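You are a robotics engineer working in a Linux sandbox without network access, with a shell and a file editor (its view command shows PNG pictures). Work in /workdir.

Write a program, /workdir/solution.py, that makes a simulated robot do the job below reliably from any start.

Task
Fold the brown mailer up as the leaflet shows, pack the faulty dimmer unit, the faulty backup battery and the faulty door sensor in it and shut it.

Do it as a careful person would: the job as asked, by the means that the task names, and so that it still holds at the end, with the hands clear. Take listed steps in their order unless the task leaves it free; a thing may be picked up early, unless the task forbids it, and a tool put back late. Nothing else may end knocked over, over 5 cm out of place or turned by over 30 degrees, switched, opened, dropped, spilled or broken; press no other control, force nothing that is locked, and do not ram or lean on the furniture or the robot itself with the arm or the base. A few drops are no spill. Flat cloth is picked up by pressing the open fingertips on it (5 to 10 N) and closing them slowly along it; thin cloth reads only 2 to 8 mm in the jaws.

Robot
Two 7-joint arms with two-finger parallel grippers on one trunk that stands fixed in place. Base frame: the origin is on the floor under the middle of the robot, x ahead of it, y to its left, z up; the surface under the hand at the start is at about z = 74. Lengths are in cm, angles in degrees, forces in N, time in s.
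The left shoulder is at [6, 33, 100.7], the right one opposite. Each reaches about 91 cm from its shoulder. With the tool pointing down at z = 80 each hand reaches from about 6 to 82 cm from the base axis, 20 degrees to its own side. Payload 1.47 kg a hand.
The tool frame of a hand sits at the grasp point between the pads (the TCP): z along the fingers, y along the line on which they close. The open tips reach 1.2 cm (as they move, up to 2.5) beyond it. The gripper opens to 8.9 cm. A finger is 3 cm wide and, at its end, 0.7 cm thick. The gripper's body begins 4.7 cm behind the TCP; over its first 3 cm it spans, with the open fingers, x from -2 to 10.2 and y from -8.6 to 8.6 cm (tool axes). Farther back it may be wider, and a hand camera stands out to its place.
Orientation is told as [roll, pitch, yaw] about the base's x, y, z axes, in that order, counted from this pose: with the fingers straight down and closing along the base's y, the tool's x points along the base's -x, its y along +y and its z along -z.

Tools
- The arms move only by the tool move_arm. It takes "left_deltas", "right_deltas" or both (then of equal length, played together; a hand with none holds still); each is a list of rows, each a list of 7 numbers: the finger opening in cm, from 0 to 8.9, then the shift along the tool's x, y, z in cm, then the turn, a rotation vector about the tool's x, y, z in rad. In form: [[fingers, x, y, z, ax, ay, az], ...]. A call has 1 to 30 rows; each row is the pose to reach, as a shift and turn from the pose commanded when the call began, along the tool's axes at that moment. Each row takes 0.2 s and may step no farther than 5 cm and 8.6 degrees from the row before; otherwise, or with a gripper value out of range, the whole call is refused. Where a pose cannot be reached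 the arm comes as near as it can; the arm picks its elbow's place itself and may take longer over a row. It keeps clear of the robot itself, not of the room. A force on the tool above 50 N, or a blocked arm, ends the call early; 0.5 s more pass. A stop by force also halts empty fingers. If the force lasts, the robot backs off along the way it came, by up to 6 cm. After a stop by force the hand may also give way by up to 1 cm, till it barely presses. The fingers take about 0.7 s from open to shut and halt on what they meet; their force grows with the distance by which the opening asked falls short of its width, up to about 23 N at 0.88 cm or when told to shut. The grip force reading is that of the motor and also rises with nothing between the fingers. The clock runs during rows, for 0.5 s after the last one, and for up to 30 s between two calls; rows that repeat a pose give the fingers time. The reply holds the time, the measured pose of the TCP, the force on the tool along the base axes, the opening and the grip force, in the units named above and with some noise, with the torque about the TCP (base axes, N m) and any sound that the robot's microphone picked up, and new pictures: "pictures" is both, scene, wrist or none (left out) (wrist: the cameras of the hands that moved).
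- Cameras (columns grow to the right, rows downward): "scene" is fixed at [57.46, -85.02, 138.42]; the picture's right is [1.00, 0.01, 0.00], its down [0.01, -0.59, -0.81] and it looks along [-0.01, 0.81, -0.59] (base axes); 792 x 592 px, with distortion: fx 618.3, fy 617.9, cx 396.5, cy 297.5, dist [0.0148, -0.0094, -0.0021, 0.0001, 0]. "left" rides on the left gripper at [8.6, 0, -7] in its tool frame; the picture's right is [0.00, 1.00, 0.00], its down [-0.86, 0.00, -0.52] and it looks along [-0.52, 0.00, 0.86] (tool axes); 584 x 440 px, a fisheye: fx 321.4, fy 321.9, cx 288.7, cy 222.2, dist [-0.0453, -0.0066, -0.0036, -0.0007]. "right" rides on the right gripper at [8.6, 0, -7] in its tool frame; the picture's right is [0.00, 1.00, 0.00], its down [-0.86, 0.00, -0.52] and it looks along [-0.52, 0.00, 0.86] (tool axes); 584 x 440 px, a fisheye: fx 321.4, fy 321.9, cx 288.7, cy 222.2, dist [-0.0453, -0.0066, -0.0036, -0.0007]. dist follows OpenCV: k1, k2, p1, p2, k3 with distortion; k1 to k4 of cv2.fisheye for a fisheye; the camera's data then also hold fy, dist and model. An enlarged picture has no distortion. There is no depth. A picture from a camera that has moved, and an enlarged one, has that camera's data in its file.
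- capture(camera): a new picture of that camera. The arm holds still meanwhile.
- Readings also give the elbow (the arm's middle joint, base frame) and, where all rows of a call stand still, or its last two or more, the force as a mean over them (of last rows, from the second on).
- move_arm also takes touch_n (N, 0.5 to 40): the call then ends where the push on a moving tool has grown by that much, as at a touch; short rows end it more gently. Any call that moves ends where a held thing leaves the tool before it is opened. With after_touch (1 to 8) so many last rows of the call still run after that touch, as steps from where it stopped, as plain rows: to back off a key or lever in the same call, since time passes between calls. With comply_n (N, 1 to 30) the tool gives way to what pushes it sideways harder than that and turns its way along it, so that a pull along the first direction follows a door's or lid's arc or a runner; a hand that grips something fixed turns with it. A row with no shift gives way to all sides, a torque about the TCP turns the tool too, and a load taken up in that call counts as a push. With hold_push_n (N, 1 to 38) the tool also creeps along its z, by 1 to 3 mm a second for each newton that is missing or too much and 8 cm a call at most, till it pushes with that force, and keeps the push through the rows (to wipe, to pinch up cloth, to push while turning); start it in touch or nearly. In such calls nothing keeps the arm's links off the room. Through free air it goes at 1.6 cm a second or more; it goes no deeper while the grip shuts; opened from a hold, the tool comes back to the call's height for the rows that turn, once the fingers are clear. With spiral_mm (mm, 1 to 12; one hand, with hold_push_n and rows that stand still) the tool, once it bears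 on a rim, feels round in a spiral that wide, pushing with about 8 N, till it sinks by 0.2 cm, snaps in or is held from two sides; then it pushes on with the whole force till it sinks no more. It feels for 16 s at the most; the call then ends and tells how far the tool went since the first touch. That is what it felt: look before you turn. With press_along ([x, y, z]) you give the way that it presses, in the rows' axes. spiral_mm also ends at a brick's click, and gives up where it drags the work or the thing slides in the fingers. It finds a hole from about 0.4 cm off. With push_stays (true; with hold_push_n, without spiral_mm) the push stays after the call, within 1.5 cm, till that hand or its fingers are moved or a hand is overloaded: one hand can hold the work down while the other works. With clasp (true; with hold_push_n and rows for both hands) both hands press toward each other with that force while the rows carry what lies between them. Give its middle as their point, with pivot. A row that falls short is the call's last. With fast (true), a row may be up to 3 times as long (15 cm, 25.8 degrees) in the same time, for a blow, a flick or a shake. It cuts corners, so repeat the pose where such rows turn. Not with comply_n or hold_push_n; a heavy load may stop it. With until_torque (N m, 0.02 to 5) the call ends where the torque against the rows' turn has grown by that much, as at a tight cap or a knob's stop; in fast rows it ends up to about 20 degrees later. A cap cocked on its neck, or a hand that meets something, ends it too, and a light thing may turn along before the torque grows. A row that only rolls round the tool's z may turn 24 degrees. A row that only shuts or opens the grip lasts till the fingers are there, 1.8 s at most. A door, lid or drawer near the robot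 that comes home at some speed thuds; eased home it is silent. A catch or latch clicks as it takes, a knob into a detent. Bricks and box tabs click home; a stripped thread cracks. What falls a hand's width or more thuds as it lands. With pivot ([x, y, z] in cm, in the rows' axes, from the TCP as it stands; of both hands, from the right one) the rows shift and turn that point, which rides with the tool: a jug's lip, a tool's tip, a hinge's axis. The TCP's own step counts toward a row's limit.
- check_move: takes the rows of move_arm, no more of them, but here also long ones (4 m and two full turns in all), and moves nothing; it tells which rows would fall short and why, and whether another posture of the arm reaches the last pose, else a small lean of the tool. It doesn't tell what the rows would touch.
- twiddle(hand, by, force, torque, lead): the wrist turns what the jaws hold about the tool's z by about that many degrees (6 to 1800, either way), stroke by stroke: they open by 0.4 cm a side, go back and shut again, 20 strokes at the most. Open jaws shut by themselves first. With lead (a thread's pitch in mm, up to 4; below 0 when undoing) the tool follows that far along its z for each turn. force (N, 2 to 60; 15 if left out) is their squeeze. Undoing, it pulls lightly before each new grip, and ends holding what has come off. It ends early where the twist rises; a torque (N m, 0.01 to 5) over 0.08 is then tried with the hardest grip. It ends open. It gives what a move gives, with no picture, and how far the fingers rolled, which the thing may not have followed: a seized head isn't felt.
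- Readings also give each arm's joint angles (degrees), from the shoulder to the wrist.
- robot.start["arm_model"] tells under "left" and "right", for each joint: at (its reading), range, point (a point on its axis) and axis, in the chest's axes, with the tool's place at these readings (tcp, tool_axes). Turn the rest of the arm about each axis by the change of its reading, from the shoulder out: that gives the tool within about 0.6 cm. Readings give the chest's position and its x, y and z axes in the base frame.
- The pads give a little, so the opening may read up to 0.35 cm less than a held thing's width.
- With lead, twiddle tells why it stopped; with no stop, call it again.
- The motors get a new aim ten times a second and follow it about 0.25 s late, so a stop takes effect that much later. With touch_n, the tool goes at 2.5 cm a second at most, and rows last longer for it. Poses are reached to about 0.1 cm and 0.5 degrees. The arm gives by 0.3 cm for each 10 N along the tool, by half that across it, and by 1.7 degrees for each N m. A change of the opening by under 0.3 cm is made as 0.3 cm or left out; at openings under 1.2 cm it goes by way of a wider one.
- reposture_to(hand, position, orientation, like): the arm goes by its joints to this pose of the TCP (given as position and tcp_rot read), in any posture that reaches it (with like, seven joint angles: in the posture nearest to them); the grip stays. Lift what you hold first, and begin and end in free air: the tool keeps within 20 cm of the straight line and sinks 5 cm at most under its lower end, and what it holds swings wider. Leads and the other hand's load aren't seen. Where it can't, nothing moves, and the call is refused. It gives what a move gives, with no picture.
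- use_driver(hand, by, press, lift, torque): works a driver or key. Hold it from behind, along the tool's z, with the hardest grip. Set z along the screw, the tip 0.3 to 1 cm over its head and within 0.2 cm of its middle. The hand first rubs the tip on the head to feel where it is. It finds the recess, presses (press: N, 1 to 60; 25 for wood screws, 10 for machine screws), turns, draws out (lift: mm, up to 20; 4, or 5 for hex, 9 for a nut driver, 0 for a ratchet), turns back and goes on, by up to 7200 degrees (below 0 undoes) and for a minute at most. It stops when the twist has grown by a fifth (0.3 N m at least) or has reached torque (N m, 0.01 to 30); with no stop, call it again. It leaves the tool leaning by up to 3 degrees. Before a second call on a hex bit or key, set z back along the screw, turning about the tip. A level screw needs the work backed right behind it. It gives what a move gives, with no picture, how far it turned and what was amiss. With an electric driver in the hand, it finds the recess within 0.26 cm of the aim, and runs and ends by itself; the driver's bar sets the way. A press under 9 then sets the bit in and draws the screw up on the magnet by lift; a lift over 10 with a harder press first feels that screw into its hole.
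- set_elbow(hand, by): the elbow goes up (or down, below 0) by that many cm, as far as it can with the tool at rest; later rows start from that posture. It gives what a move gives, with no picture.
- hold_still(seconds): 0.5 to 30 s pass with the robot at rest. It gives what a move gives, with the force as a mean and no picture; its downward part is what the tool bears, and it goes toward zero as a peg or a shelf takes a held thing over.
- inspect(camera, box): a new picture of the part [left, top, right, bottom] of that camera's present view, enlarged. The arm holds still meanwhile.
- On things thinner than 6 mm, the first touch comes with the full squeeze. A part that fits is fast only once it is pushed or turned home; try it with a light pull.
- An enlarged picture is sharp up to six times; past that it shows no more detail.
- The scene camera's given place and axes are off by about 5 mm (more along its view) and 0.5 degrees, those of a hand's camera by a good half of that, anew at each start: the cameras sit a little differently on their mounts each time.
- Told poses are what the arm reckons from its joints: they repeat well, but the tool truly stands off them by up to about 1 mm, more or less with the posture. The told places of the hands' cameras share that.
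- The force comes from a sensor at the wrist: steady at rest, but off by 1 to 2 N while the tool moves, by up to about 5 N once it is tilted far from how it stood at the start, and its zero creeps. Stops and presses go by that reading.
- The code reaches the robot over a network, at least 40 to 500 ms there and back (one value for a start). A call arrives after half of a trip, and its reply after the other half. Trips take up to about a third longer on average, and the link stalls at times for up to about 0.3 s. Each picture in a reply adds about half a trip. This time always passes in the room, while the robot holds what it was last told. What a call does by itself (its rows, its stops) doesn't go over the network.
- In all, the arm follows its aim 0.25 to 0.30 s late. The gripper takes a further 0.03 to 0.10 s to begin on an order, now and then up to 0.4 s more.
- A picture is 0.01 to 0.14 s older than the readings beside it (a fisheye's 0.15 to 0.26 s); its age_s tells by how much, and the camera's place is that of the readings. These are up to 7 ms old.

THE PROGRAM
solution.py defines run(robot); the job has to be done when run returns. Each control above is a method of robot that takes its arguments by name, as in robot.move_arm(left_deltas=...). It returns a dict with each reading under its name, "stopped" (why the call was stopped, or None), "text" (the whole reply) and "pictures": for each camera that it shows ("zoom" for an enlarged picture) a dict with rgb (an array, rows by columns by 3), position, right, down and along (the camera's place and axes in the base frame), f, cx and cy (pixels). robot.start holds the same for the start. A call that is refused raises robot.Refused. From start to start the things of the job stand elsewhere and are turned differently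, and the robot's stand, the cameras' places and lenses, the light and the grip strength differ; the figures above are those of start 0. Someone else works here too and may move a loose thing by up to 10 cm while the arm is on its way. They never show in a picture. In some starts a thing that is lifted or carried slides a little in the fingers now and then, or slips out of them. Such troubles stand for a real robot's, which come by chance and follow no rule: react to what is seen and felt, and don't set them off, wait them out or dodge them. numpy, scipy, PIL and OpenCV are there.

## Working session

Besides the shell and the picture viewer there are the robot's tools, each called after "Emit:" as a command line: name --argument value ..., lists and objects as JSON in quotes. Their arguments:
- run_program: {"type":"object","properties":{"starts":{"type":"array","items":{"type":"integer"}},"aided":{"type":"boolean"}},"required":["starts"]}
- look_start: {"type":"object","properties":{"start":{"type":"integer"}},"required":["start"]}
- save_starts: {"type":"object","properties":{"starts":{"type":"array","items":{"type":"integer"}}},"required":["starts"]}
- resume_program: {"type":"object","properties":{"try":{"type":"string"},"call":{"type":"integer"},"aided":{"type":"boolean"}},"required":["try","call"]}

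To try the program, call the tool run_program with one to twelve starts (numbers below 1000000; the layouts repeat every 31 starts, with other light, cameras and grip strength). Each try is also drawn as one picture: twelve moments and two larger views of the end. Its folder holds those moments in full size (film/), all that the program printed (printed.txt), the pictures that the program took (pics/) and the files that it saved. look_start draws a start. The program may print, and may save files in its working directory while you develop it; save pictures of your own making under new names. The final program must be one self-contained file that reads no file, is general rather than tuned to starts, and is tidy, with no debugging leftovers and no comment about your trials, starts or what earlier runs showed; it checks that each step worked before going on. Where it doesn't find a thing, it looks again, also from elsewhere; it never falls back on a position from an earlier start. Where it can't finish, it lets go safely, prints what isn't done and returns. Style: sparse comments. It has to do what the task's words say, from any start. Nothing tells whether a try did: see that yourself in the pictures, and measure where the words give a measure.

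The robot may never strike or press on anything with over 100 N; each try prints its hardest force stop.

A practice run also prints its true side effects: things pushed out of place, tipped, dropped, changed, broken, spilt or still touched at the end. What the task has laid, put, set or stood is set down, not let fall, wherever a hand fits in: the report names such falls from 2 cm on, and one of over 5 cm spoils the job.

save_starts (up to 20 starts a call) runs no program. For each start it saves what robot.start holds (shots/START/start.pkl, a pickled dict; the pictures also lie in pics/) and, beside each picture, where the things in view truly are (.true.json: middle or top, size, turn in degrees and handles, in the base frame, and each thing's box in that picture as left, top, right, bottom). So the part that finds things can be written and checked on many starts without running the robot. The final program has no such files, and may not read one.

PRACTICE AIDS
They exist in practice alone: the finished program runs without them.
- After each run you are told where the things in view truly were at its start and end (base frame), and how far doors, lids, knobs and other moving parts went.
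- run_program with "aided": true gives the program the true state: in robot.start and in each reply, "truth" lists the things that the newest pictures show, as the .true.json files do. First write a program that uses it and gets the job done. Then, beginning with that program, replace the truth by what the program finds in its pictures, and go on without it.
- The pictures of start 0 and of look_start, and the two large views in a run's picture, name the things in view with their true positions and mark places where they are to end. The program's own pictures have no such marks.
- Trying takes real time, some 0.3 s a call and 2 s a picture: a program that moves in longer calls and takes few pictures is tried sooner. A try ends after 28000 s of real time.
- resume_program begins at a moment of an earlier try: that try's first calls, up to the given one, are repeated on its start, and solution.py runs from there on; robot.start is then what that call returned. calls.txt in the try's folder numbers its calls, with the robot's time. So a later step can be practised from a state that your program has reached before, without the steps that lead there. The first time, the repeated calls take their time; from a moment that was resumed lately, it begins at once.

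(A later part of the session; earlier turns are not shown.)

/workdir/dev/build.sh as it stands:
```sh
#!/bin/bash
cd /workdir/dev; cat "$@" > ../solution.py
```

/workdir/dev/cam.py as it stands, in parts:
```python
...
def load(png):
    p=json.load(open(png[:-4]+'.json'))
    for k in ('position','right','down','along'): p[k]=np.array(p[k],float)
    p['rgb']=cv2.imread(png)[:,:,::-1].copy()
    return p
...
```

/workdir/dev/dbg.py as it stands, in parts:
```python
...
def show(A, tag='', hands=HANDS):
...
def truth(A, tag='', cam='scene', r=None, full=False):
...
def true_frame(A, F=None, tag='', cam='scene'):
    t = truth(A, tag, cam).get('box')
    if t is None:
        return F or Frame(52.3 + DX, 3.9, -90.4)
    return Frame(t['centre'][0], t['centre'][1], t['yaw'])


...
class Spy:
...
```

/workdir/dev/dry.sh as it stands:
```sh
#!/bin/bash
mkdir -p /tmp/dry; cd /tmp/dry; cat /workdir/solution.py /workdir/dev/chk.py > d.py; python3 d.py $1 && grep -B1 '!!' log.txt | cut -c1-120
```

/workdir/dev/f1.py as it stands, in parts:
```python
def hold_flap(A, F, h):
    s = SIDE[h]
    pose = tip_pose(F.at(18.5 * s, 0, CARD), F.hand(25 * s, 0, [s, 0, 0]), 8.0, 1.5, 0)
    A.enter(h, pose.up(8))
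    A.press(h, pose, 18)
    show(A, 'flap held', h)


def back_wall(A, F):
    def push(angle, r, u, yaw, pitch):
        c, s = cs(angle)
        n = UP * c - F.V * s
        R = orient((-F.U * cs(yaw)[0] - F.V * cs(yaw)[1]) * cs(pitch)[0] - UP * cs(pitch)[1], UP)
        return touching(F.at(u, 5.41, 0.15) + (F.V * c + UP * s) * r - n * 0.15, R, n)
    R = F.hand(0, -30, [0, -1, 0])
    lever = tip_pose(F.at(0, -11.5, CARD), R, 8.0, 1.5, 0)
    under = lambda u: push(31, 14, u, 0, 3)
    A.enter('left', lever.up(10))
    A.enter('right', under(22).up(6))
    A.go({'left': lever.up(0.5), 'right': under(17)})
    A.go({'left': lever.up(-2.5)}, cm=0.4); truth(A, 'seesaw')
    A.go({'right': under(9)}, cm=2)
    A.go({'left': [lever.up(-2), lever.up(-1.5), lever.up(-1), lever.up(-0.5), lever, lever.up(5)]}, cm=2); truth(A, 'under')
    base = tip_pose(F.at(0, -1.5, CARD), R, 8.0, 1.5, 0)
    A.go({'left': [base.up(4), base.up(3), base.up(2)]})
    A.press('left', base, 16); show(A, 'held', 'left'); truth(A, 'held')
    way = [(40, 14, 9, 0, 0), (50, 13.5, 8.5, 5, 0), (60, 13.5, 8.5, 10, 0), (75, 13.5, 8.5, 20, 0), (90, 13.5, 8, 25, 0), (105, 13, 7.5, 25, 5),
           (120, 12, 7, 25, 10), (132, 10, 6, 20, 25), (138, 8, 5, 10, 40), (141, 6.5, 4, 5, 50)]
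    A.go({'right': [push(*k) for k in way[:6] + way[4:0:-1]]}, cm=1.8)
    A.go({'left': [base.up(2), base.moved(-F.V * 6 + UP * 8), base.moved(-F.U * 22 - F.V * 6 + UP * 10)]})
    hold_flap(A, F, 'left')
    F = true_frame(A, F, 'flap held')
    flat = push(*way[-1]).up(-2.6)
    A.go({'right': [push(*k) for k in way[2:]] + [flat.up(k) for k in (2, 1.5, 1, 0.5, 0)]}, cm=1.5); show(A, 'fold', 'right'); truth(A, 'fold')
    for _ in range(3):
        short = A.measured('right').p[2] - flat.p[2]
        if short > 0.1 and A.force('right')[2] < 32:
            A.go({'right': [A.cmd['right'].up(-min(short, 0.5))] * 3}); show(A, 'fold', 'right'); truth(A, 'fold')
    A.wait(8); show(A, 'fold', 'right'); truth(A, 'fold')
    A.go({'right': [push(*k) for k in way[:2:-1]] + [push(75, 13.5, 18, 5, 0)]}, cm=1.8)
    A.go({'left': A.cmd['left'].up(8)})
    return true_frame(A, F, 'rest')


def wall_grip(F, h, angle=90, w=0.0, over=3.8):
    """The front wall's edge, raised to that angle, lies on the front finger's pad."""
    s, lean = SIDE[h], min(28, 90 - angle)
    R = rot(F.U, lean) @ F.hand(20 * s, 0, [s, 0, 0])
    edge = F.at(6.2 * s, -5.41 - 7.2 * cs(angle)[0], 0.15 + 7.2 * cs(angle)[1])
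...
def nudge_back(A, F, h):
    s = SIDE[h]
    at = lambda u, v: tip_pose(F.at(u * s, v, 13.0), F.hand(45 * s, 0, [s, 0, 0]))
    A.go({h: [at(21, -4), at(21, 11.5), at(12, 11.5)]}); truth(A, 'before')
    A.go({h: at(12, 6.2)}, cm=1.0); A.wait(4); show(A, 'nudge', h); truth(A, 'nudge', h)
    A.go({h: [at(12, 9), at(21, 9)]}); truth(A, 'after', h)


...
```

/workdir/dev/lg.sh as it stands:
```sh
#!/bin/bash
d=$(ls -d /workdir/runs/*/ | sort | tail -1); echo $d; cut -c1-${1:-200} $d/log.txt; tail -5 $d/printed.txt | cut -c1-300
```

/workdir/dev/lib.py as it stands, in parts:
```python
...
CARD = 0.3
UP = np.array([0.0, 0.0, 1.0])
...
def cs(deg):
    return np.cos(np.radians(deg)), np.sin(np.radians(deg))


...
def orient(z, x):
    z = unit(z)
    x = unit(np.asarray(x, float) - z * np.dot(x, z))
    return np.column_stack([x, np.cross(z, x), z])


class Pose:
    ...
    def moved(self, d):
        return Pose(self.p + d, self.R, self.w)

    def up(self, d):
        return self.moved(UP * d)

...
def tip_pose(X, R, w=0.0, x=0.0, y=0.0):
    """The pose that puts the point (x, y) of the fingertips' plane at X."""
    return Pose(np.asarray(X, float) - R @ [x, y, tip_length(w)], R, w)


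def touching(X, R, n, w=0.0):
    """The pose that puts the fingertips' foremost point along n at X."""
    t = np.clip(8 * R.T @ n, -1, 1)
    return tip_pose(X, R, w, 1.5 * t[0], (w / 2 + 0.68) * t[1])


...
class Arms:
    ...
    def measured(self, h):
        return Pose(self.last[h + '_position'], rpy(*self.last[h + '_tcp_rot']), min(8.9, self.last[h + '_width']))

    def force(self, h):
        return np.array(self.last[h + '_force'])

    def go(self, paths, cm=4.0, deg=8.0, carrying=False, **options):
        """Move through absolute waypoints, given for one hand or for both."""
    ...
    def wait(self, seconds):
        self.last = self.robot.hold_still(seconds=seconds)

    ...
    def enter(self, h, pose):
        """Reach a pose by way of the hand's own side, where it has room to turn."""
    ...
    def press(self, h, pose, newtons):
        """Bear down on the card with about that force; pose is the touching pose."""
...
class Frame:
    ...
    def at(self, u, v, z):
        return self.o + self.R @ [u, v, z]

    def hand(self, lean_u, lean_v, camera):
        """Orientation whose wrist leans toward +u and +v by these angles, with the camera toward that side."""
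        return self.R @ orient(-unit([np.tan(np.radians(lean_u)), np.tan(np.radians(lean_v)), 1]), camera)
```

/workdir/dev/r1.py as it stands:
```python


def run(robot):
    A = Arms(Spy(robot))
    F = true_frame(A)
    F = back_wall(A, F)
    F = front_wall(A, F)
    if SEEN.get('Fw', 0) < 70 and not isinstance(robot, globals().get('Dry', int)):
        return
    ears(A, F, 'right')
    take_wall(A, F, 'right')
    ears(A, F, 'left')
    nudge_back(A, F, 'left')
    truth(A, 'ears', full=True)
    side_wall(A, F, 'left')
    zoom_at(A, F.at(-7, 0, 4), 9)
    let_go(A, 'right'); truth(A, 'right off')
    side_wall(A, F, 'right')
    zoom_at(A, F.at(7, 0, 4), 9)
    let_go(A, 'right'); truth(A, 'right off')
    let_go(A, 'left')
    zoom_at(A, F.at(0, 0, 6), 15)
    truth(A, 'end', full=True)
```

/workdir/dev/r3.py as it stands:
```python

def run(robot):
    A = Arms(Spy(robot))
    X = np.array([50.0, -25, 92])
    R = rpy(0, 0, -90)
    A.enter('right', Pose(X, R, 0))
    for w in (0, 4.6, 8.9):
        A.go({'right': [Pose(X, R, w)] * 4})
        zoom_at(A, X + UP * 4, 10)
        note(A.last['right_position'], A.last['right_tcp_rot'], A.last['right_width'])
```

View /workdir/start0/pics/000_scene.png

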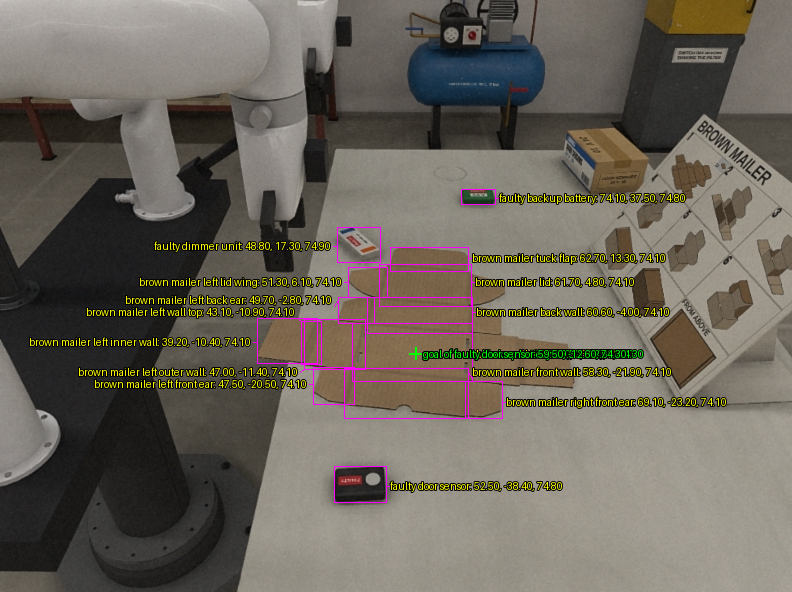

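```bash
cd /workdir; python3 - <<'E'
s=open('dev/f1.py').read()
s=s.replace("""    A.go({h: [at(21, -4), at(21, 11.5), at(12, 11.5)]}); truth(A, 'before')""","""    A.enter(h, at(21, 11.5))
    A.go({h: at(12, 11.5)}); truth(A, 'before')""")
open('dev/f1.py','w').write(s)
E
dev/build.sh lib.py dbg.py f1.py r1.py; dev/dry.sh; DX=4.5 dev/dry.sh; DX=-6.5 dev/dry.sh
```

```text
   T   (Bw?) 
   !! reach 6 (0.7, 'right', 5, [-21.0, 94.0, 24.0, 15.0, 58.0, 102.0, -109.0])
--
   T held  (Bw?) 
   !! reach 13 (7.5, 'right', 12, [6.0, 108.0, 24.0, -3.0, 60.0, 118.0, -98.0])
--
   T flap held  (Bw?) 
   !! reach 19 (38.6, 'right', 25, [-13.0, 118.0, -51.0, -3.0, 90.0, 105.0, -67.0])
   !! table 19 (-6.0, 'right', 'arm', 25)
--
   T fold  (Bw?) 
   !! reach 20 (115.3, 'right', 2, [-175.0, 3.0, -175.0, -3.0, 160.0, 148.0, -175.0])
   !! table 20 (-8.9, 'right', 'arm', 1)
```

```bash
cd /workdir; for d in 0 2 4.5 -6.5; do echo DX $d; DX=$d dev/dry.sh; done; python3 - <<'E'
import json,glob
for n in range(31):
    t=json.load(open(glob.glob(f'/workdir/shots/{n}/pics/*scene.true.json')[0]))
    t=t if isinstance(t,list) else t.get('things',t)
    print(n,[ (x['name'].split()[-1], [round(c) for c in x['centre'][:2]], round(x.get('yaw',0))) for x in t if 'centre' in x and 'now' not in x and 'goal' not in x['name']])
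E
```

```text
DX 0
DX 2
DX 4.5
   T   (Bw?) 
   !! reach 6 (0.7, 'right', 5, [-21.0, 94.0, 24.0, 15.0, 58.0, 102.0, -109.0])
--
   T held  (Bw?) 
   !! reach 13 (7.5, 'right', 12, [6.0, 108.0, 24.0, -3.0, 60.0, 118.0, -98.0])
--
   T flap held  (Bw?) 
   !! reach 19 (38.6, 'right', 25, [-13.0, 118.0, -51.0, -3.0, 90.0, 105.0, -67.0])
   !! table 19 (-6.0, 'right', 'arm', 25)
--
   T fold  (Bw?) 
   !! reach 20 (115.3, 'right', 2, [-175.0, 3.0, -175.0, -3.0, 160.0, 148.0, -175.0])
   !! table 20 (-8.9, 'right', 'arm', 1)
DX -6.5
0 [('mailer', [59, -13], -7), ('unit', [49, 17], 123), ('battery', [74, 38], 1), ('sensor', [52, -38], -176)]
1 [('mailer', [59, 0], -141), ('unit', [49, 17], -37), ('battery', [60, 24], 72), ('sensor', [69, -38], -47)]
2 [('mailer', [53, 8], -107), ('unit', [82, 17], -6), ('battery', [79, 36], -28), ('sensor', [70, -28], 173)]
3 [('mailer', [61, -8], 48), ('unit', [60, 41], -84), ('battery', [74, 33], 8), ('sensor', [56, -32], 12)]
4 [('mailer', [65, -5], 71), ('unit', [55, 15], -61), ('battery', [56, 34], -20), ('sensor', [53, -39], -21)]
5 [('mailer', [54, -3], -106), ('unit', [72, 17], 134), ('battery', [72, 28], -56), ('sensor', [60, -35], -165)]
6 [('mailer', [58, -11], -113), ('unit', [57, 30], 152), ('battery', [68, 19], 98), ('sensor', [54, -43], 46)]
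7 [('mailer', [70, 0], 61), ('unit', [63, 37], 4), ('battery', [71, 26], -73), ('sensor', [60, -30], 107)]
8 [('mailer', [49, -10], -100), ('unit', [51, 23], 93), ('battery', [71, 14], -121), ('sensor', [48, -40], 31)]
9 [('mailer', [51, -12], -104), ('unit', [56, 25], 119), ('battery', [74, 11], 122), ('sensor', [78, -36], 148)]
10 [('mailer', [51, 2], -71), ('unit', [69, 24], -41), ('battery', [70, 39], -57), ('sensor', [58, -39], 136)]
11 [('mailer', [58, -5], -116), ('unit', [54, 38], -101), ('battery', [66, 31], -149), ('sensor', [72, -36], -78)]
12 [('mailer', [59, 6], -55), ('unit', [57, 34], -62), ('battery', [68, 33], -109), ('sensor', [60, -19], 65)]
13 [('mailer', [52, 4], -90), ('unit', [60, 33], -98), ('battery', [68, 33], 136), ('sensor', [63, -24], -87)]
14 [('mailer', [64, 7], 108), ('unit', [54, 55], 46), ('battery', [84, 44], 71), ('sensor', [51, -21], -146)]
15 [('mailer', [58, -4], -164), ('unit', [68, 26], -167), ('battery', [50, 23], -178), ('sensor', [53, -40], -103)]
16 [('mailer', [62, 4], 177), ('unit', [48, 37], 123), ('battery', [60, 29], -73), ('sensor', [48, -25], 70)]
17 [('mailer', [62, 3], 83), ('unit', [58, 49], -16), ('battery', [52, 31], 93), ('sensor', [49, -18], -108)]
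18 [('mailer', [59, -5], -141), ('unit', [60, 34], -149), ('battery', [62, 22], 78), ('sensor', [54, -33], -61)]
19 [('mailer', [57, 0], 61), ('unit', [74, 26], -15), ('battery', [65, 37], 75), ('sensor', [64, -39], 84)]
20 [('mailer', [59, -12], -67), ('unit', [66, 32], 7), ('battery', [51, 22], -43), ('sensor', [56, -36], 32)]
21 [('mailer', [69, -3], 64), ('unit', [66, 20], -74), ('battery', [56, 23], -73), ('sensor', [56, -35], -118)]
22 [('mailer', [58, -8], -110), ('unit', [50, 18], -164), ('battery', [54, 32], -120), ('sensor', [66, -37], -38)]
23 [('mailer', [59, 3], -48), ('unit', [62, 33], -171), ('battery', [75, 34], -32), ('sensor', [47, -30], 25)]
24 [('mailer', [57, -17], -42), ('unit', [60, 37], 94), ('battery', [60, 19], -93), ('sensor', [49, -37], 144)]
25 [('mailer', [61, -3], 178), ('unit', [77, 26], 177), ('battery', [65, 29], 91), ('sensor', [47, -32], -46)]
26 [('mailer', [58, -7], -78), ('unit', [53, 36], -164), ('battery', [54, 24], 111), ('sensor', [52, -28], 75)]
27 [('mailer', [56, -15], -75), ('unit', [69, 26], -40), ('battery', [69, 10], 61), ('sensor', [70, -42], -93)]
28 [('mailer', [52, -14], -82), ('unit', [53, 17], 66), ('battery', [76, 12], -107), ('sensor', [65, -43], 100)]
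29 [('mailer', [57, 5], -113), ('unit', [46, 25], -179), ('battery', [57, 41], 173), ('sensor', [58, -38], -112)]
30 [('mailer', [56, -6], -82), ('unit', [62, 31], -106), ('battery', [74, 20], 109), ('sensor', [46, -28], -176)]
```

Emit:
run_program --starts '[261]' --aided true

```text
start 261: the program ran to its end; ended at 273 s after 146 calls; force stops 0; side effects: returns box right inner is still touched; returns box left side is still touched; returns box left inner is still touched; picture: runs/025_start261/film.png
truly, at the start (base frame, cm): brown mailer middle [52.3, 3.9, 74.1], turned -90.0 degrees; faulty dimmer unit middle [59.7, 32.6, 74.9], turned -98.0 degrees; brown mailer inside top [52.7, 3.9, 74.3], turned -90.0 degrees; faulty backup battery middle [68.5, 33.3, 74.8], turned 136.0 degrees; faulty door sensor middle [63.1, -23.9, 74.8], turned -87.0 degrees; brown mailer left inner wall middle [52.4, 24.3, 74.1], turned to 0.0 degrees (shut 90.0, open 0.0); brown mailer left wall top middle [52.4, 20.4, 74.1], turned to 0.0 degrees (shut 90.0, open 0.0); brown mailer right front ear middle [43.3, -6.9, 74.1], turned to -0.0 degrees (shut 90.0, open 0.0); brown mailer right inner wall middle [52.2, -16.5, 74.1], turned to 0.0 degrees (shut 90.0, open 0.0); brown mailer right wall top middle [52.2, -12.6, 74.1], turned to 0.0 degrees (shut 90.0, open 0.0); brown mailer left outer wall middle [52.4, 16.4, 74.1], turned to -0.0 degrees (shut 90.0, open 0.0); brown mailer left back ear middle [61.3, 14.7, 74.1], turned to 0.0 degrees (shut 90.0, open 0.0); brown mailer right outer wall middle [52.2, -8.6, 74.1], turned to -0.0 degrees (shut 90.0, open 0.0); brown mailer left lid wing middle [70.3, 14.2, 74.1], turned to 0.0 degrees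 (shut 90.0, open 0.0); brown mailer left front ear middle [43.5, 14.8, 74.1], turned to -0.0 degrees (shut 90.0, open 0.0); brown mailer front wall middle [43.3, 3.9, 74.1], turned to -0.0 degrees (shut 90.0, open 0.0)
truly, at the end (base frame, cm): brown mailer middle [47.8, 7.1, 77.6], turned -100.0 degrees; faulty dimmer unit middle [59.7, 32.6, 74.9], turned -98.0 degrees; brown mailer inside top [48.2, 7.0, 77.6], turned -100.0 degrees; faulty backup battery middle [68.5, 33.3, 74.8], turned 136.0 degrees; faulty door sensor middle [63.1, -23.9, 74.8], turned -87.0 degrees; brown mailer left wall top middle [51.4, 13.9, 86.4], turned to 46.4 degrees (shut 90.0, open 0.0); brown mailer left inner wall middle [50.3, 11.8, 83.6], turned to 92.7 degrees (shut 90.0, open 0.0); brown mailer left front ear middle [45.1, 15.0, 85.0], turned to 87.8 degrees (shut 90.0, open 0.0); brown mailer left outer wall middle [50.4, 14.9, 82.8], turned to 87.4 degrees (shut 90.0, open 0.0); brown mailer right inner wall middle [47.9, -5.4, 82.4], turned to 69.5 degrees (shut 90.0, open 0.0); brown mailer right front ear middle [42.1, -1.6, 81.5], turned to 86.6 degrees (shut 90.0, open 0.0); brown mailer left back ear middle [53.8, 14.0, 81.8], turned to 88.9 degrees (shut 90.0, open 0.0); brown mailer right wall top middle [46.8, -7.8, 79.8], turned to 35.1 degrees (shut 90.0, open 0.0); brown mailer right outer wall middle [46.5, -4.5, 77.6], turned to 44.6 degrees (shut 90.0, open 0.0); brown mailer right back ear middle [50.8, -2.7, 78.3], turned to 83.4 degrees (shut 90.0, open 0.0); brown mailer front wall middle [41.4, 7.2, 82.5], turned to 52.5 degrees (shut 90.0, open 0.0)
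truly, parts that move: brown mailer left inner wall turns from 90 (shut) to 0 (open) degrees: 0 at the start, 0 to 118.6 on the way, 92.7 at the end; brown mailer left wall top turns from 90 (shut) to 0 (open) degrees: 0 at the start, -0.8 to 71.6 on the way, 46.4 at the end; brown mailer right front ear turns from 90 (shut) to 0 (open) degrees: -0 at the start, -1.5 to 152.6 on the way, 86.6 at the end; brown mailer right inner wall turns from 90 (shut) to 0 (open) degrees: 0 at the start, 0 to 119.2 on the way, 69.5 at the end; brown mailer right wall top turns from 90 (shut) to 0 (open) degrees: 0 at the start, 0 to 64.9 on the way, 35.1 at the end; brown mailer left outer wall turns from 90 (shut) to 0 (open) degrees: -0 at the start, -0.3 to 90.4 on the way, 87.4 at the end; brown mailer left back ear turns from 90 (shut) to 0 (open) degrees: 0 at the start, -6.7 to 151.9 on the way, 88.9 at the end; brown mailer right outer wall turns from 90 (shut) to 0 (open) degrees: -0 at the start, -0.4 to 90.3 on the way, 44.6 at the end
```

```bash
cd /workdir; dev/lg.sh 140
```

```text
/workdir/runs/025_start261/
   T  box [52.3, 3.9, 74.1] -90 (Bw?) 
   T seesaw box [51.1, 3.9, 77.2] -90 tilt 26 Bw=-1 Fw=-4
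   T under box [51.5, 3.9, 76.3] -91 tilt 15 Fw=-1 LFe=2 RlidW=2
[19] held t=31.4 | L e1.0 1d F1,2,14 w8.29
   T held box [51.7, 4.0, 74.1] -90 Bw=25 Fw=1 RlidW=8 lid=7
     # 22 move_arm stopped in row 3 (left hand): the held thing left the tool; the commanded pose is now the measured one
[29] flap held t=52.4 | L e0.6 1d F-5,0,16 w8.35
   T flap held box [50.8, 4.8, 74.2] -92 Bw=43 RlidW=2 lid=1
[31] fold t=58.6 | R e0.6 1d F2,1,9 w0.00
   T fold box [48.9, 4.5, 74.1] -98 Bw=136 LBe=-2 RBe=-1
[33] fold t=59.9 | R e0.8 1d F2,0,12 w0.00
   T fold box [48.9, 4.5, 74.1] -98 Bw=138 LBe=-4 RBe=-4
[35] fold t=61.2 | R e0.9 1d F2,0,13 w0.00
   T fold box [48.9, 4.5, 74.1] -98 Bw=139 LBe=-6 RBe=-6
[37] fold t=70.0 | R e0.9 1d F3,0,12 w0.00
   T fold box [48.9, 4.5, 74.1] -98 LBe=-7 RBe=-7
     # 40 move_arm stopped in row 2 (left hand): the held thing left the tool; the commanded pose is now the measured one
   T rest box [48.4, 4.6, 74.1] -99 Bw=79 LBe=-1 RBe=-1
   T in box [48.4, 4.6, 74.1] -99 (Bw?) 
[49] base held t=90.6 | R e0.9 0d F-7,-3,18 w0.00
   T held box [48.4, 4.6, 74.1] -99 
[54] swept t=102.0 | L F-3,-0,1 w3.97 | R e1.0 1d F1,1,13 w0.00
   T swept box [49.1, 4.6, 74.1] -102 Bw=78 Fw=81 LFe=1
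[56] pinched t=103.9 | L e0.2 1d w0.32 | R e1.0 1d F-0,0,14 w0.00
   T pinched box [48.7, 4.8, 74.1] -100 Fw=88
[58] free t=105.6 | L F0,-0,3 w0.32
   T free box [48.6, 5.0, 74.2] -99 Bw=76 Fw=89
[64] ear t=120.9 | R w0.00
   T ear box [48.6, 5.0, 74.1] -99 Bw=74 RBe=147 RFe=-2
   T ear rest box [48.5, 4.9, 74.1] -99 Bw=72 RBe=84
[69] ear t=133.0 | R w0.00
   T ear box [48.4, 5.0, 74.1] -99 RFe=152
   T ear rest box [48.5, 5.0, 74.1] -99 RFe=87
[76] both on wall t=148.1 | L w0.32 | R w0.32
[82] ear t=169.0 | L w0.00
   T ear box [48.6, 4.9, 74.2] -99 tilt 1 Bw=74 LBe=152 LFe=-1 lid=0
   T ear rest box [48.6, 5.0, 74.2] -99 tilt 1 (Bw?) LBe=86
[87] ear t=181.1 | L w0.00
   T ear box [48.5, 5.0, 74.2] -99 tilt 1 Bw=72 LFe=163
   T ear rest box [48.5, 5.0, 74.2] -99 tilt 1 LFe=93
   T before box [48.5, 5.0, 74.2] -99 tilt 1 
[97] nudge t=201.0 | L w0.00
   T nudge box [48.5, 5.0, 74.2] -99 tilt 1 Bw=92 LlidW=2
   T after box [48.5, 5.0, 74.2] -99 tilt 1 Bw=81
   T ears box [48.5, 5.0, 74.2] -99 tilt 1 Bw=81 Fw=89 LFe=93 LlidW=2 RBe=84 RFe=87
   T up box [48.6, 4.9, 74.2] -99 tilt 1 (Bw?) LBe=89 Liw=5 Low=88 Lwt=6
   T 160 box [48.6, 4.9, 74.2] -99 tilt 1 Bw=79 LFe=92 Liw=85 Low=89 Lwt=70
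[117] inward t=230.9 | L e0.3 2d F-1,7,6 w1.19 | R e0.3 1d F-0,-5,1 w0.32
   T inward box [48.6, 4.6, 74.1] -99 Bw=80 LBe=90 LFe=90 Liw=117 Low=90 Lwt=62
   T right off box [48.7, 4.5, 74.1] -99 Liw=119 Lwt=61
   T up box [48.6, 4.4, 74.2] -99 (Bw?) RFe=89 Riw=5 Row=87 Rwt=6
   T 160 box [48.6, 4.4, 74.1] -99 (Bw?) RBe=89 Riw=96 Row=89 Rwt=63
[138] inward t=266.1 | L F-0,4,5 w0.93 | R F-2,-8,5 w1.19
   T inward box [48.7, 4.6, 74.2] -99 (Bw?) Riw=118 Row=90 Rwt=62
   T right off box [48.7, 4.4, 74.2] -99 (Bw?) RBe=84 RFe=87 Riw=70 Row=51 Rwt=36
   T end box [47.8, 7.1, 77.6] -100 tilt 21 (Bw?) Fw=52 LBe=89 LFe=88 Liw=93 Low=87 Lwt=46 RBe=83 RFe=87 Riw=70 Row=45 Rwt=35
```

```bash
cd /workdir; head -30 runs/020_start261/log.txt | cut -c1-150; head -5 runs/020_start261/calls.txt; diff <(sed -n '/^def back_wall/,/^def wall_grip/p' runs/020_start261/solution.py) <(sed -n '/^def back_wall/,/^def wall_grip/p' solution.py); diff <(sed -n '/^def hold_flap/,/^def back_wall/p' runs/020_start261/solution.py) <(sed -n '/^def hold_flap/,/^def back_wall/p' solution.py); sed -n 25,45p runs/025_start261/calls.txt | cut -c1-200; ls runs/025_start261/pics | head -30
```

```text
   T  box [52.3, 3.9, 74.1] -90 (Bw?) 
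   T seesaw box [51.3, 3.9, 77.4] -90 tilt 27 Fw=-4
   T under box [51.7, 3.9, 76.3] -91 tilt 15 Fw=-1 LFe=2 RlidW=2
[18] held t=30.1 | L e0.7 1d F1,2,14 w8.29
   T held box [52.0, 3.9, 74.1] -90 Bw=26 Fw=1 RlidW=8 lid=7
     # 21 move_arm stopped in row 3 (left hand): the held thing left the tool; the commanded pose is now the measured one
[29] flap held t=51.7 | L e0.8 1d F-4,0,17 w8.41
   T flap held box [50.8, 4.9, 74.2] -93 Bw=43 RlidW=2 lid=1
[31] fold t=57.9 | R e1.6 1d F3,0,19 w0.00
   T fold box [50.8, 4.9, 74.1] -93 Bw=142 LBe=-9 RBe=-9
[33] fold t=59.2 | R e1.7 1d F2,-0,21 w0.00
   T fold box [50.8, 4.9, 74.1] -93 Bw=145 LBe=-18 RBe=-18
[35] fold t=60.6 | R e2.0 2d F2,-1,24 w0.00
   T fold box [50.8, 4.9, 74.1] -93 Bw=148 LBe=-24 RBe=-24
[37] fold t=61.9 | R e2.2 2d F1,-1,28 w0.00
   T fold box [50.8, 4.9, 74.1] -93 Bw=150 LBe=-30 RBe=-30
[39] fold t=70.6 | R e1.4 1d F2,1,17 w0.00
   T fold box [50.8, 4.9, 74.1] -93 Bw=161 LBe=-74 RBe=-74
     # 42 move_arm stopped in row 2 (left hand): the held thing left the tool; the commanded pose is now the measured one
   T rest box [50.7, 4.9, 74.1] -93 (Bw?) LBe=-39 RBe=-39
   T in box [50.8, 5.4, 74.1] -92 (Bw?) 
[52] base held t=94.1 | R e1.1 1d F-7,-3,21 w0.00
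   T held box [50.9, 5.5, 74.1] -92 Bw=94
[57] swept t=105.0 | L F-3,-1,1 w4.00 | R e1.3 1d F-0,0,17 w0.00
   T swept box [51.4, 5.5, 74.1] -94 Fw=84 RlidW=0
[59] pinched t=107.0 | L e0.3 1d w0.41 | R e1.3 1d F1,0,17 w0.00
   T pinched box [51.3, 5.6, 74.1] -94 Fw=87
[61] free t=108.5 | L w0.32
   T free box [51.1, 5.8, 74.2] -92 Bw=91 Fw=89
[67] ear t=126.0 | R e0.7 1d F-6,2,4 w0.00
1 0.1 s capture
2 1.6 s move_arm
3 6.8 s reposture_to
4 9.5 s move_arm
5 11.2 s move_arm
25 46.1 s reposture_to
26 47.8 s move_arm
27 49.8 s move_arm
28 50.8 s move_arm
29 52.4 s move_arm
30 52.5 s capture
31 58.6 s move_arm
32 58.6 s capture
33 59.9 s move_arm
34 60.0 s capture
35 61.2 s move_arm
36 61.4 s capture
37 70.0 s hold_still
38 70.1 s capture
39 75.2 s move_arm
40 76.2 s move_arm
41 76.2 s capture
42 78.3 s move_arm
43 83.4 s reposture_to
44 85.8 s move_arm
45 85.9 s capture
000_left.json
000_left.png
000_right.json
000_right.png
000_scene.json
000_scene.png
001_scene.json
001_scene.png
013_scene.json
013_scene.png
016_scene.json
016_scene.png
024_scene.json
024_scene.png
037_scene.json
037_scene.png
040_scene.json
040_scene.png
042_scene.json
042_scene.png
044_scene.json
044_scene.png
047_scene.json
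047_scene.png
051_scene.json
051_scene.png
056_scene.json
056_scene.png
061_scene.json
061_scene.png
```

View /workdir/runs/025_start261/film.png

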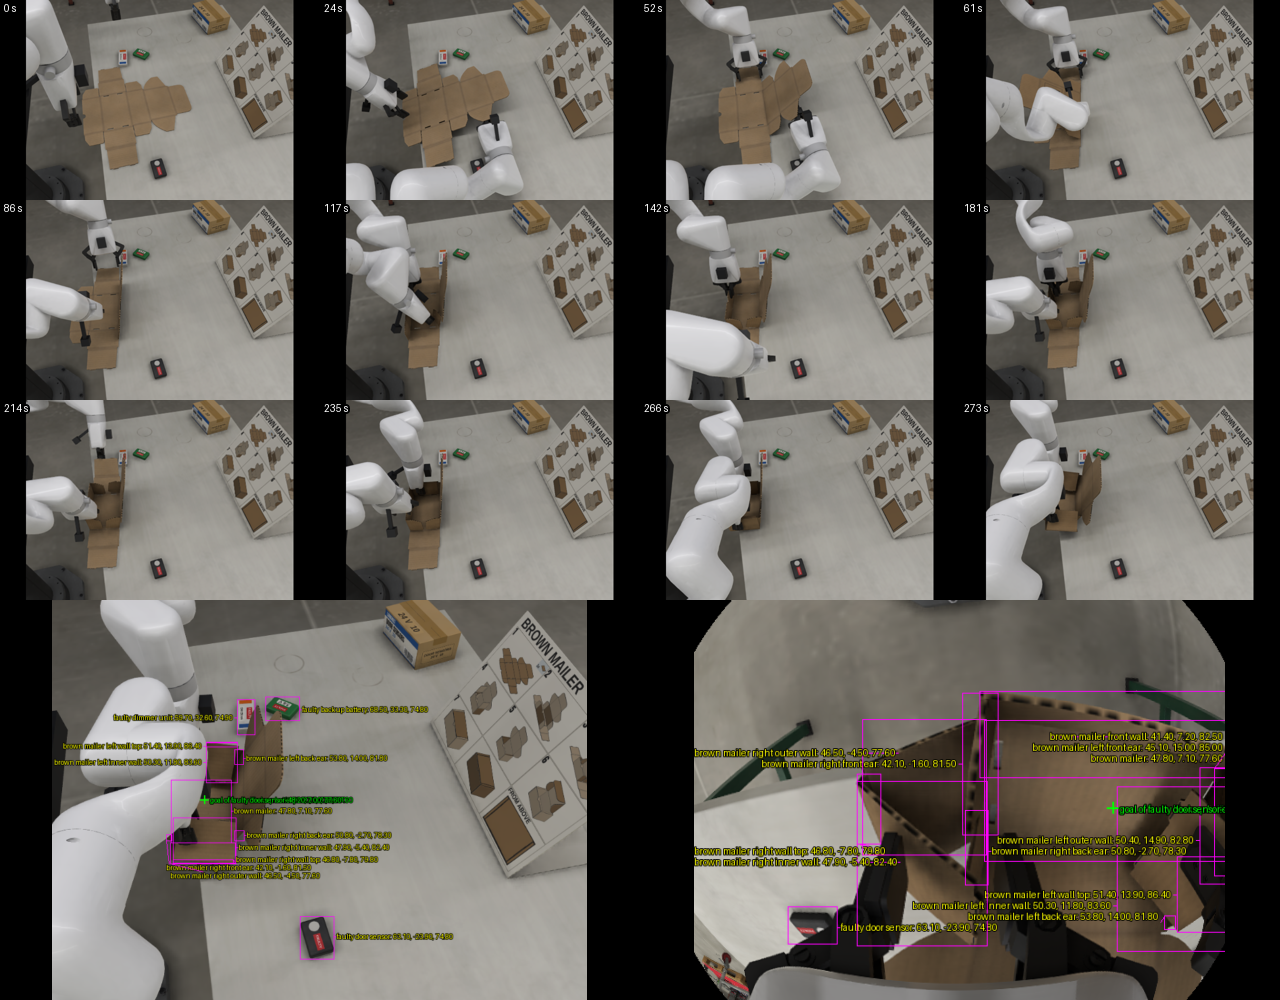

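```bash
cd /workdir
python3 - <<'E'
s=open('dev/f1.py').read()
a=s.index("def back_wall"); b=s.index("def wall_grip")
new='''def back_wall(A, F):
    def push(angle, r, u, yaw, pitch):
        c, s = cs(angle)
        n = UP * c - F.V * s
        R = orient((-F.U * cs(yaw)[0] - F.V * cs(yaw)[1]) * cs(pitch)[0] - UP * cs(pitch)[1], UP)
        return touching(F.at(u, 5.41, 0.15) + (F.V * c + UP * s) * r - n * 0.15, R, n)
    R = F.hand(0, -30, [0, -1, 0])
    lever = tip_pose(F.at(0, -11.5, CARD), R, 8.0, 1.5, 0)
    under = lambda u: push(33, 11.5, u, 0, 7)
    A.enter('left', lever.up(10))
    A.enter('right', under(22).up(6))
    A.go({'left': lever.up(0.5), 'right': under(17)})
    A.go({'left': lever.up(-2.5)}, cm=0.4); truth(A, 'seesaw')
    A.go({'right': under(7.5)}, cm=2)
    A.go({'left': [lever.up(-2), lever.up(-1.5), lever.up(-1), lever.up(-0.5), lever, lever.up(5)]}, cm=2); truth(A, 'under')
    base = tip_pose(F.at(0, -1.5, CARD), R, 8.0, 1.5, 0)
    A.go({'left': [base.up(4), base.up(3), base.up(2)]})
    A.press('left', base, 16); show(A, 'held', 'left'); truth(A, 'held')
    way = [(40, 11.5, 7.5, 3, 5), (50, 11.5, 7.5, 6, 5), (60, 11.5, 7.5, 10, 5), (75, 11.5, 7.5, 13, 5), (90, 11.5, 7.5, 15, 5), (105, 11, 7, 18, 10),
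           (120, 10, 6.5, 20, 20), (132, 8.5, 5.5, 15, 35), (138, 7.2, 4.5, 10, 45), (141, 6.3, 4, 5, 50)]
    A.go({'right': [push(*k) for k in way[:6]]}, cm=1.8); truth(A, 'swept')
    A.go({'right': [push(*k) for k in way[4::-1]]}, cm=1.8); truth(A, 'back')
    A.go({'left': [base.up(2), base.moved(-F.V * 6 + UP * 8), base.moved(-F.U * 22 - F.V * 6 + UP * 10)]}); truth(A, 'off')
    hold_flap(A, F, 'left')
    F = true_frame(A, F, 'flap held')
    flat = push(*way[-1]).up(-2.6)
    for part in (way[2:6], way[6:8], way[8:]):
        A.go({'right': [push(*k) for k in part]}, cm=1.5); show(A, 'fold'); truth(A, 'fold')
    A.go({'right': [flat.up(k) for k in (2, 1.5, 1, 0.5, 0)]}, cm=1.5); show(A, 'fold'); truth(A, 'fold')
    for _ in range(3):
        short = A.measured('right').p[2] - flat.p[2]
        if short > 0.1 and A.force('right')[2] < 32:
            A.go({'right': [A.cmd['right'].up(-min(short, 0.5))] * 3}); show(A, 'fold', 'right'); truth(A, 'fold')
    A.wait(8); show(A, 'fold', 'right'); truth(A, 'fold')
    A.go({'right': [push(*k) for k in way[:2:-1]] + [push(75, 11.5, 18, 5, 0)]}, cm=1.8)
    A.go({'left': A.cmd['left'].up(8)})
    return true_frame(A, F, 'rest', 'left')


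'''
s=s[:a]+new+s[b:]
s=s.replace("A.press(h, pose, 18)","A.press(h, pose, 30)")
open('dev/f1.py','w').write(s)
open('dev/r4.py','w').write('''

def run(robot):
    A = Arms(Spy(robot))
    F = true_frame(A)
    F = back_wall(A, F)
''')
E
dev/build.sh lib.py dbg.py f1.py r4.py;  for d in 0 4.5 -6.5; do echo DX $d; DX=$d dev/dry.sh; done
```

```text
DX 0
DX 4.5
DX -6.5
```

Emit:
run_program --starts '[261]' --aided true

```text
start 261: the program ran to its end; ended at 86 s after 54 calls; force stops 0; side effects: none; picture: runs/026_start261/film.png
truly, at the start (base frame, cm): brown mailer middle [52.3, 3.9, 74.1], turned -90.0 degrees; faulty dimmer unit middle [59.7, 32.6, 74.9], turned -98.0 degrees; brown mailer inside top [52.7, 3.9, 74.3], turned -90.0 degrees; faulty backup battery middle [68.5, 33.3, 74.8], turned 136.0 degrees; faulty door sensor middle [63.1, -23.9, 74.8], turned -87.0 degrees; brown mailer left inner wall middle [52.4, 24.3, 74.1], turned to 0.0 degrees (shut 90.0, open 0.0); brown mailer left wall top middle [52.4, 20.4, 74.1], turned to 0.0 degrees (shut 90.0, open 0.0); brown mailer right front ear middle [43.3, -6.9, 74.1], turned to -0.0 degrees (shut 90.0, open 0.0); brown mailer right inner wall middle [52.2, -16.5, 74.1], turned to 0.0 degrees (shut 90.0, open 0.0); brown mailer right wall top middle [52.2, -12.6, 74.1], turned to 0.0 degrees (shut 90.0, open 0.0); brown mailer left outer wall middle [52.4, 16.4, 74.1], turned to -0.0 degrees (shut 90.0, open 0.0); brown mailer left back ear middle [61.3, 14.7, 74.1], turned to 0.0 degrees (shut 90.0, open 0.0); brown mailer right outer wall middle [52.2, -8.6, 74.1], turned to -0.0 degrees (shut 90.0, open 0.0); brown mailer left lid wing middle [70.3, 14.2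, 74.1], turned to 0.0 degrees (shut 90.0, open 0.0); brown mailer left front ear middle [43.5, 14.8, 74.1], turned to -0.0 degrees (shut 90.0, open 0.0); brown mailer front wall middle [43.3, 3.9, 74.1], turned to -0.0 degrees (shut 90.0, open 0.0)
truly, at the end (base frame, cm): brown mailer middle [51.4, 4.0, 74.1], turned -92.0 degrees; faulty dimmer unit middle [59.7, 32.6, 74.9], turned -98.0 degrees; brown mailer inside top [51.8, 4.0, 74.3], turned -92.0 degrees; faulty backup battery middle [68.5, 33.3, 74.8], turned 136.0 degrees; faulty door sensor middle [63.1, -23.9, 74.8], turned -87.0 degrees; brown mailer left wall top middle [51.9, 20.5, 74.2], turned to -1.0 degrees (shut 90.0, open 0.0); brown mailer left inner wall middle [52.1, 24.4, 74.1], turned to 0.9 degrees (shut 90.0, open 0.0); brown mailer left lid wing middle [54.9, 14.3, 86.4], turned to -0.0 degrees (shut 90.0, open 0.0); brown mailer left outer wall middle [51.8, 16.5, 74.2], turned to 0.1 degrees (shut 90.0, open 0.0); brown mailer left back ear middle [58.1, 14.0, 77.9], turned to -42.3 degrees (shut 90.0, open 0.0); brown mailer right back ear middle [57.4, -6.5, 77.9], turned to -42.3 degrees (shut 90.0, open 0.0); brown mailer right lid wing middle [54.1, -6.5, 86.4], turned to 1.5 degrees (shut 90.0, open 0.0); brown mailer right inner wall middle [50.7, -16.4, 74.2], turned to 0.1 degrees (shut 90.0, open 0.0); brown mailer left front ear middle [42.8, 15.2, 74.3], turned to 1.3 degrees (shut 90.0, open 0.0); brown mailer right wall top middle [50.8, -12.5, 74.2], turned to 0.1 degrees (shut 90.0, open 0.0); brown mailer right outer wall middle [50.9, -8.5, 74.2], turned to 0.0 degrees (shut 90.0, open 0.0)
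truly, parts that move: brown mailer left inner wall turns from 90 (shut) to 0 (open) degrees: 0 at the start, 0 to 1.9 on the way, 0.9 at the end; brown mailer left wall top turns from 90 (shut) to 0 (open) degrees: 0 at the start, -1.2 to 1.3 on the way, -1 at the end; brown mailer right front ear turns from 90 (shut) to 0 (open) degrees: -0 at the start, -0 to 0.1 on the way, 0 at the end; brown mailer right inner wall turns from 90 (shut) to 0 (open) degrees: 0 at the start, 0 to 0.1 on the way, 0.1 at the end; brown mailer right wall top turns from 90 (shut) to 0 (open) degrees: 0 at the start, 0 to 0.1 on the way, 0.1 at the end; brown mailer left outer wall turns from 90 (shut) to 0 (open) degrees: -0 at the start, -0.3 to 2.7 on the way, 0.1 at the end; brown mailer left back ear turns from 90 (shut) to 0 (open) degrees: 0 at the start, -76.2 to 0 on the way, -42.3 at the end; brown mailer right outer wall turns from 90 (shut) to 0 (open) degrees: -0 at the start, -0.3 to 0.2 on the way, 0 at the end
```

```bash
cd /workdir; dev/lg.sh 140
```

```text
/workdir/runs/026_start261/
   T  box [52.3, 3.9, 74.1] -90 (Bw?) 
   T seesaw box [51.1, 3.9, 77.3] -90 tilt 26 Bw=-1 Fw=-4
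   T under box [51.5, 3.9, 76.3] -91 tilt 15 Fw=-1 LFe=2 RlidW=1
[18] held t=30.4 | L e0.7 1d F2,2,14 w8.24
   T held box [51.8, 3.8, 74.1] -90 Bw=29 Fw=1 RlidW=11 lid=5
   T swept box [51.5, 3.8, 74.9] -92 tilt 4 Bw=98 LFe=3 Low=3 RlidW=-0 lid=3
   T back box [51.7, 3.9, 74.1] -91 Bw=41 LFe=1 Low=1 RlidW=1 lid=1
     # 24 move_arm stopped in row 3 (left hand): the held thing left the tool; the commanded pose is now the measured one
   T off box [51.6, 4.0, 74.2] -91 
[34] flap held t=55.6 | L e1.4 1d F-6,-2,28 w8.84
   T flap held box [51.5, 4.0, 74.2] -91 
[36] fold t=59.2 | L e1.5 1d F-6,-2,28 w8.73 | R w0.00
   T fold box [51.5, 4.0, 75.3] -91 tilt 5 Bw=108 Liw=2 Low=2 Lwt=1 RlidW=2 lid=2
[38] fold t=61.3 | L e1.5 1d F-8,-1,30 w8.73 | R w0.00
   T fold box [51.5, 4.0, 74.2] -91 Bw=131 LBe=-1 Low=-0 Lwt=-1 RlidW=2
[40] fold t=63.4 | L e1.4 1d F-7,-2,29 w8.76 | R F2,0,4 w0.00
   T fold box [51.5, 4.0, 74.2] -91 Bw=138 LBe=-4 RBe=-4
[42] fold t=65.1 | L e1.5 1d F-8,-1,30 w8.73 | R e1.5 1d F3,-1,22 w0.00
   T fold box [51.5, 4.0, 74.1] -91 Bw=143 LBe=-12 RBe=-12
[44] fold t=67.0 | R e1.6 1d F2,-1,23 w0.00
   T fold box [51.5, 4.0, 74.1] -91 Bw=148 LBe=-24 RBe=-24
[46] fold t=68.9 | R e1.8 2d F1,-2,27 w0.00
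   T fold box [51.5, 4.0, 74.1] -91 Bw=150 LBe=-32 RBe=-32
[48] fold t=70.8 | R e2.0 2d F2,-1,28 w0.00
   T fold box [51.5, 4.0, 74.1] -91 Bw=154 LBe=-45 RBe=-45
[50] fold t=79.5 | R e1.4 1d F2,0,21 w0.00
   T fold box [51.5, 4.0, 74.1] -91 Bw=162 LBe=-76 RBe=-76
     # 53 move_arm stopped in row 2 (left hand): the held thing left the tool; the commanded pose is now the measured one
   T rest box [51.4, 4.0, 74.1] -92 (Bw?) LBe=-42 RBe=-42
```

```bash
cd /workdir; python3 - <<'E'
s=open('dev/f1.py').read()
s=s.replace("""    for part in (way[2:6], way[6:8], way[8:]):
        A.go({'right': [push(*k) for k in part]}, cm=1.5); show(A, 'fold'); truth(A, 'fold')
    A.go({'right': [flat.up(k) for k in (2, 1.5, 1, 0.5, 0)]}, cm=1.5); show(A, 'fold'); truth(A, 'fold')
""","""    A.go({'right': [push(*k) for k in way[2:]] + [flat.up(k) for k in (2, 1.5, 1, 0.5, 0)]}, cm=1.5); show(A, 'fold'); truth(A, 'fold')
""")
s=s.replace("""    A.go({'right': [push(*k) for k in way[:6]]}, cm=1.8); truth(A, 'swept')
    A.go({'right': [push(*k) for k in way[4::-1]]}, cm=1.8); truth(A, 'back')
""","""    A.go({'right': [push(*k) for k in way[:6] + way[4::-1]]}, cm=1.8); truth(A, 'back')
""")
s=s.replace("* 3}); show(A, 'fold', 'right'); truth(A, 'fold')","* 3})")
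open('dev/f1.py','w').write(s)
E
dev/build.sh lib.py dbg.py f1.py r1.py; dev/dry.sh
```

```text
(no output)
```

Emit:
run_program --starts '[261]' --aided true

```text
start 261: the program ran to its end; ended at 274 s after 150 calls; force stops 0; side effects: none; picture: runs/027_start261/film.png
truly, at the start (base frame, cm): brown mailer middle [52.3, 3.9, 74.1], turned -90.0 degrees; faulty dimmer unit middle [59.7, 32.6, 74.9], turned -98.0 degrees; brown mailer inside top [52.7, 3.9, 74.3], turned -90.0 degrees; faulty backup battery middle [68.5, 33.3, 74.8], turned 136.0 degrees; faulty door sensor middle [63.1, -23.9, 74.8], turned -87.0 degrees; brown mailer left inner wall middle [52.4, 24.3, 74.1], turned to 0.0 degrees (shut 90.0, open 0.0); brown mailer left wall top middle [52.4, 20.4, 74.1], turned to 0.0 degrees (shut 90.0, open 0.0); brown mailer right front ear middle [43.3, -6.9, 74.1], turned to -0.0 degrees (shut 90.0, open 0.0); brown mailer right inner wall middle [52.2, -16.5, 74.1], turned to 0.0 degrees (shut 90.0, open 0.0); brown mailer right wall top middle [52.2, -12.6, 74.1], turned to 0.0 degrees (shut 90.0, open 0.0); brown mailer left outer wall middle [52.4, 16.4, 74.1], turned to -0.0 degrees (shut 90.0, open 0.0); brown mailer left back ear middle [61.3, 14.7, 74.1], turned to 0.0 degrees (shut 90.0, open 0.0); brown mailer right outer wall middle [52.2, -8.6, 74.1], turned to -0.0 degrees (shut 90.0, open 0.0); brown mailer left lid wing middle [70.3, 14.2, 74.1], turned to 0.0 degrees (shut 90.0, open 0.0); brown mailer left front ear middle [43.5, 14.8, 74.1], turned to -0.0 degrees (shut 90.0, open 0.0); brown mailer front wall middle [43.3, 3.9, 74.1], turned to -0.0 degrees (shut 90.0, open 0.0)
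truly, at the end (base frame, cm): brown mailer middle [53.3, 6.6, 74.7], turned -89.0 degrees; faulty dimmer unit middle [60.7, 32.6, 74.9], turned -89.0 degrees; brown mailer inside top [53.7, 6.6, 74.8], turned -89.0 degrees; faulty backup battery middle [68.5, 33.3, 74.8], turned 136.0 degrees; faulty door sensor middle [63.1, -23.9, 74.8], turned -87.0 degrees; brown mailer right front ear middle [46.3, -4.4, 78.2], turned to 0.3 degrees (shut 90.0, open 0.0); brown mailer left lid wing middle [59.2, 15.4, 86.0], turned to 67.6 degrees (shut 90.0, open 0.0); brown mailer left front ear middle [44.2, 16.3, 77.2], turned to -54.2 degrees (shut 90.0, open 0.0); brown mailer front wall middle [46.1, 6.5, 78.3], turned to 53.4 degrees (shut 90.0, open 0.0); brown mailer left back ear middle [58.0, 16.1, 78.3], turned to 68.2 degrees (shut 90.0, open 0.0); brown mailer right back ear middle [58.8, -3.5, 78.1], turned to 44.4 degrees (shut 90.0, open 0.0); brown mailer right lid wing middle [62.0, -3.6, 85.9], turned to 0.4 degrees (shut 90.0, open 0.0); brown mailer right outer wall middle [53.5, -5.9, 74.7], turned to 0.1 degrees (shut 90.0, open 0.0); brown mailer left outer wall middle [53.0, 19.1, 74.7], turned to 0.3 degrees (shut 90.0, open 0.0); brown mailer right wall top middle [53.6, -9.9, 74.7], turned to 1.0 degrees (shut 90.0, open 0.0); brown mailer lid middle [61.8, 6.8, 86.0], turned to 24.4 degrees (shut 90.0, open 0.0)
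truly, parts that move: brown mailer left inner wall turns from 90 (shut) to 0 (open) degrees: 0 at the start, -3.1 to 1.3 on the way, -0.2 at the end; brown mailer left wall top turns from 90 (shut) to 0 (open) degrees: 0 at the start, -3.5 to 0.3 on the way, -0 at the end; brown mailer right front ear turns from 90 (shut) to 0 (open) degrees: -0 at the start, -2.5 to 1.3 on the way, 0.3 at the end; brown mailer right inner wall turns from 90 (shut) to 0 (open) degrees: 0 at the start, 0 to 0.5 on the way, 0.5 at the end; brown mailer right wall top turns from 90 (shut) to 0 (open) degrees: 0 at the start, 0 to 1.9 on the way, 1 at the end; brown mailer left outer wall turns from 90 (shut) to 0 (open) degrees: -0 at the start, -8.1 to 0.6 on the way, 0.3 at the end; brown mailer left back ear turns from 90 (shut) to 0 (open) degrees: 0 at the start, -75.5 to 150.5 on the way, 68.2 at the end; brown mailer right outer wall turns from 90 (shut) to 0 (open) degrees: -0 at the start, -0.3 to 2.7 on the way, 0.1 at the end
```

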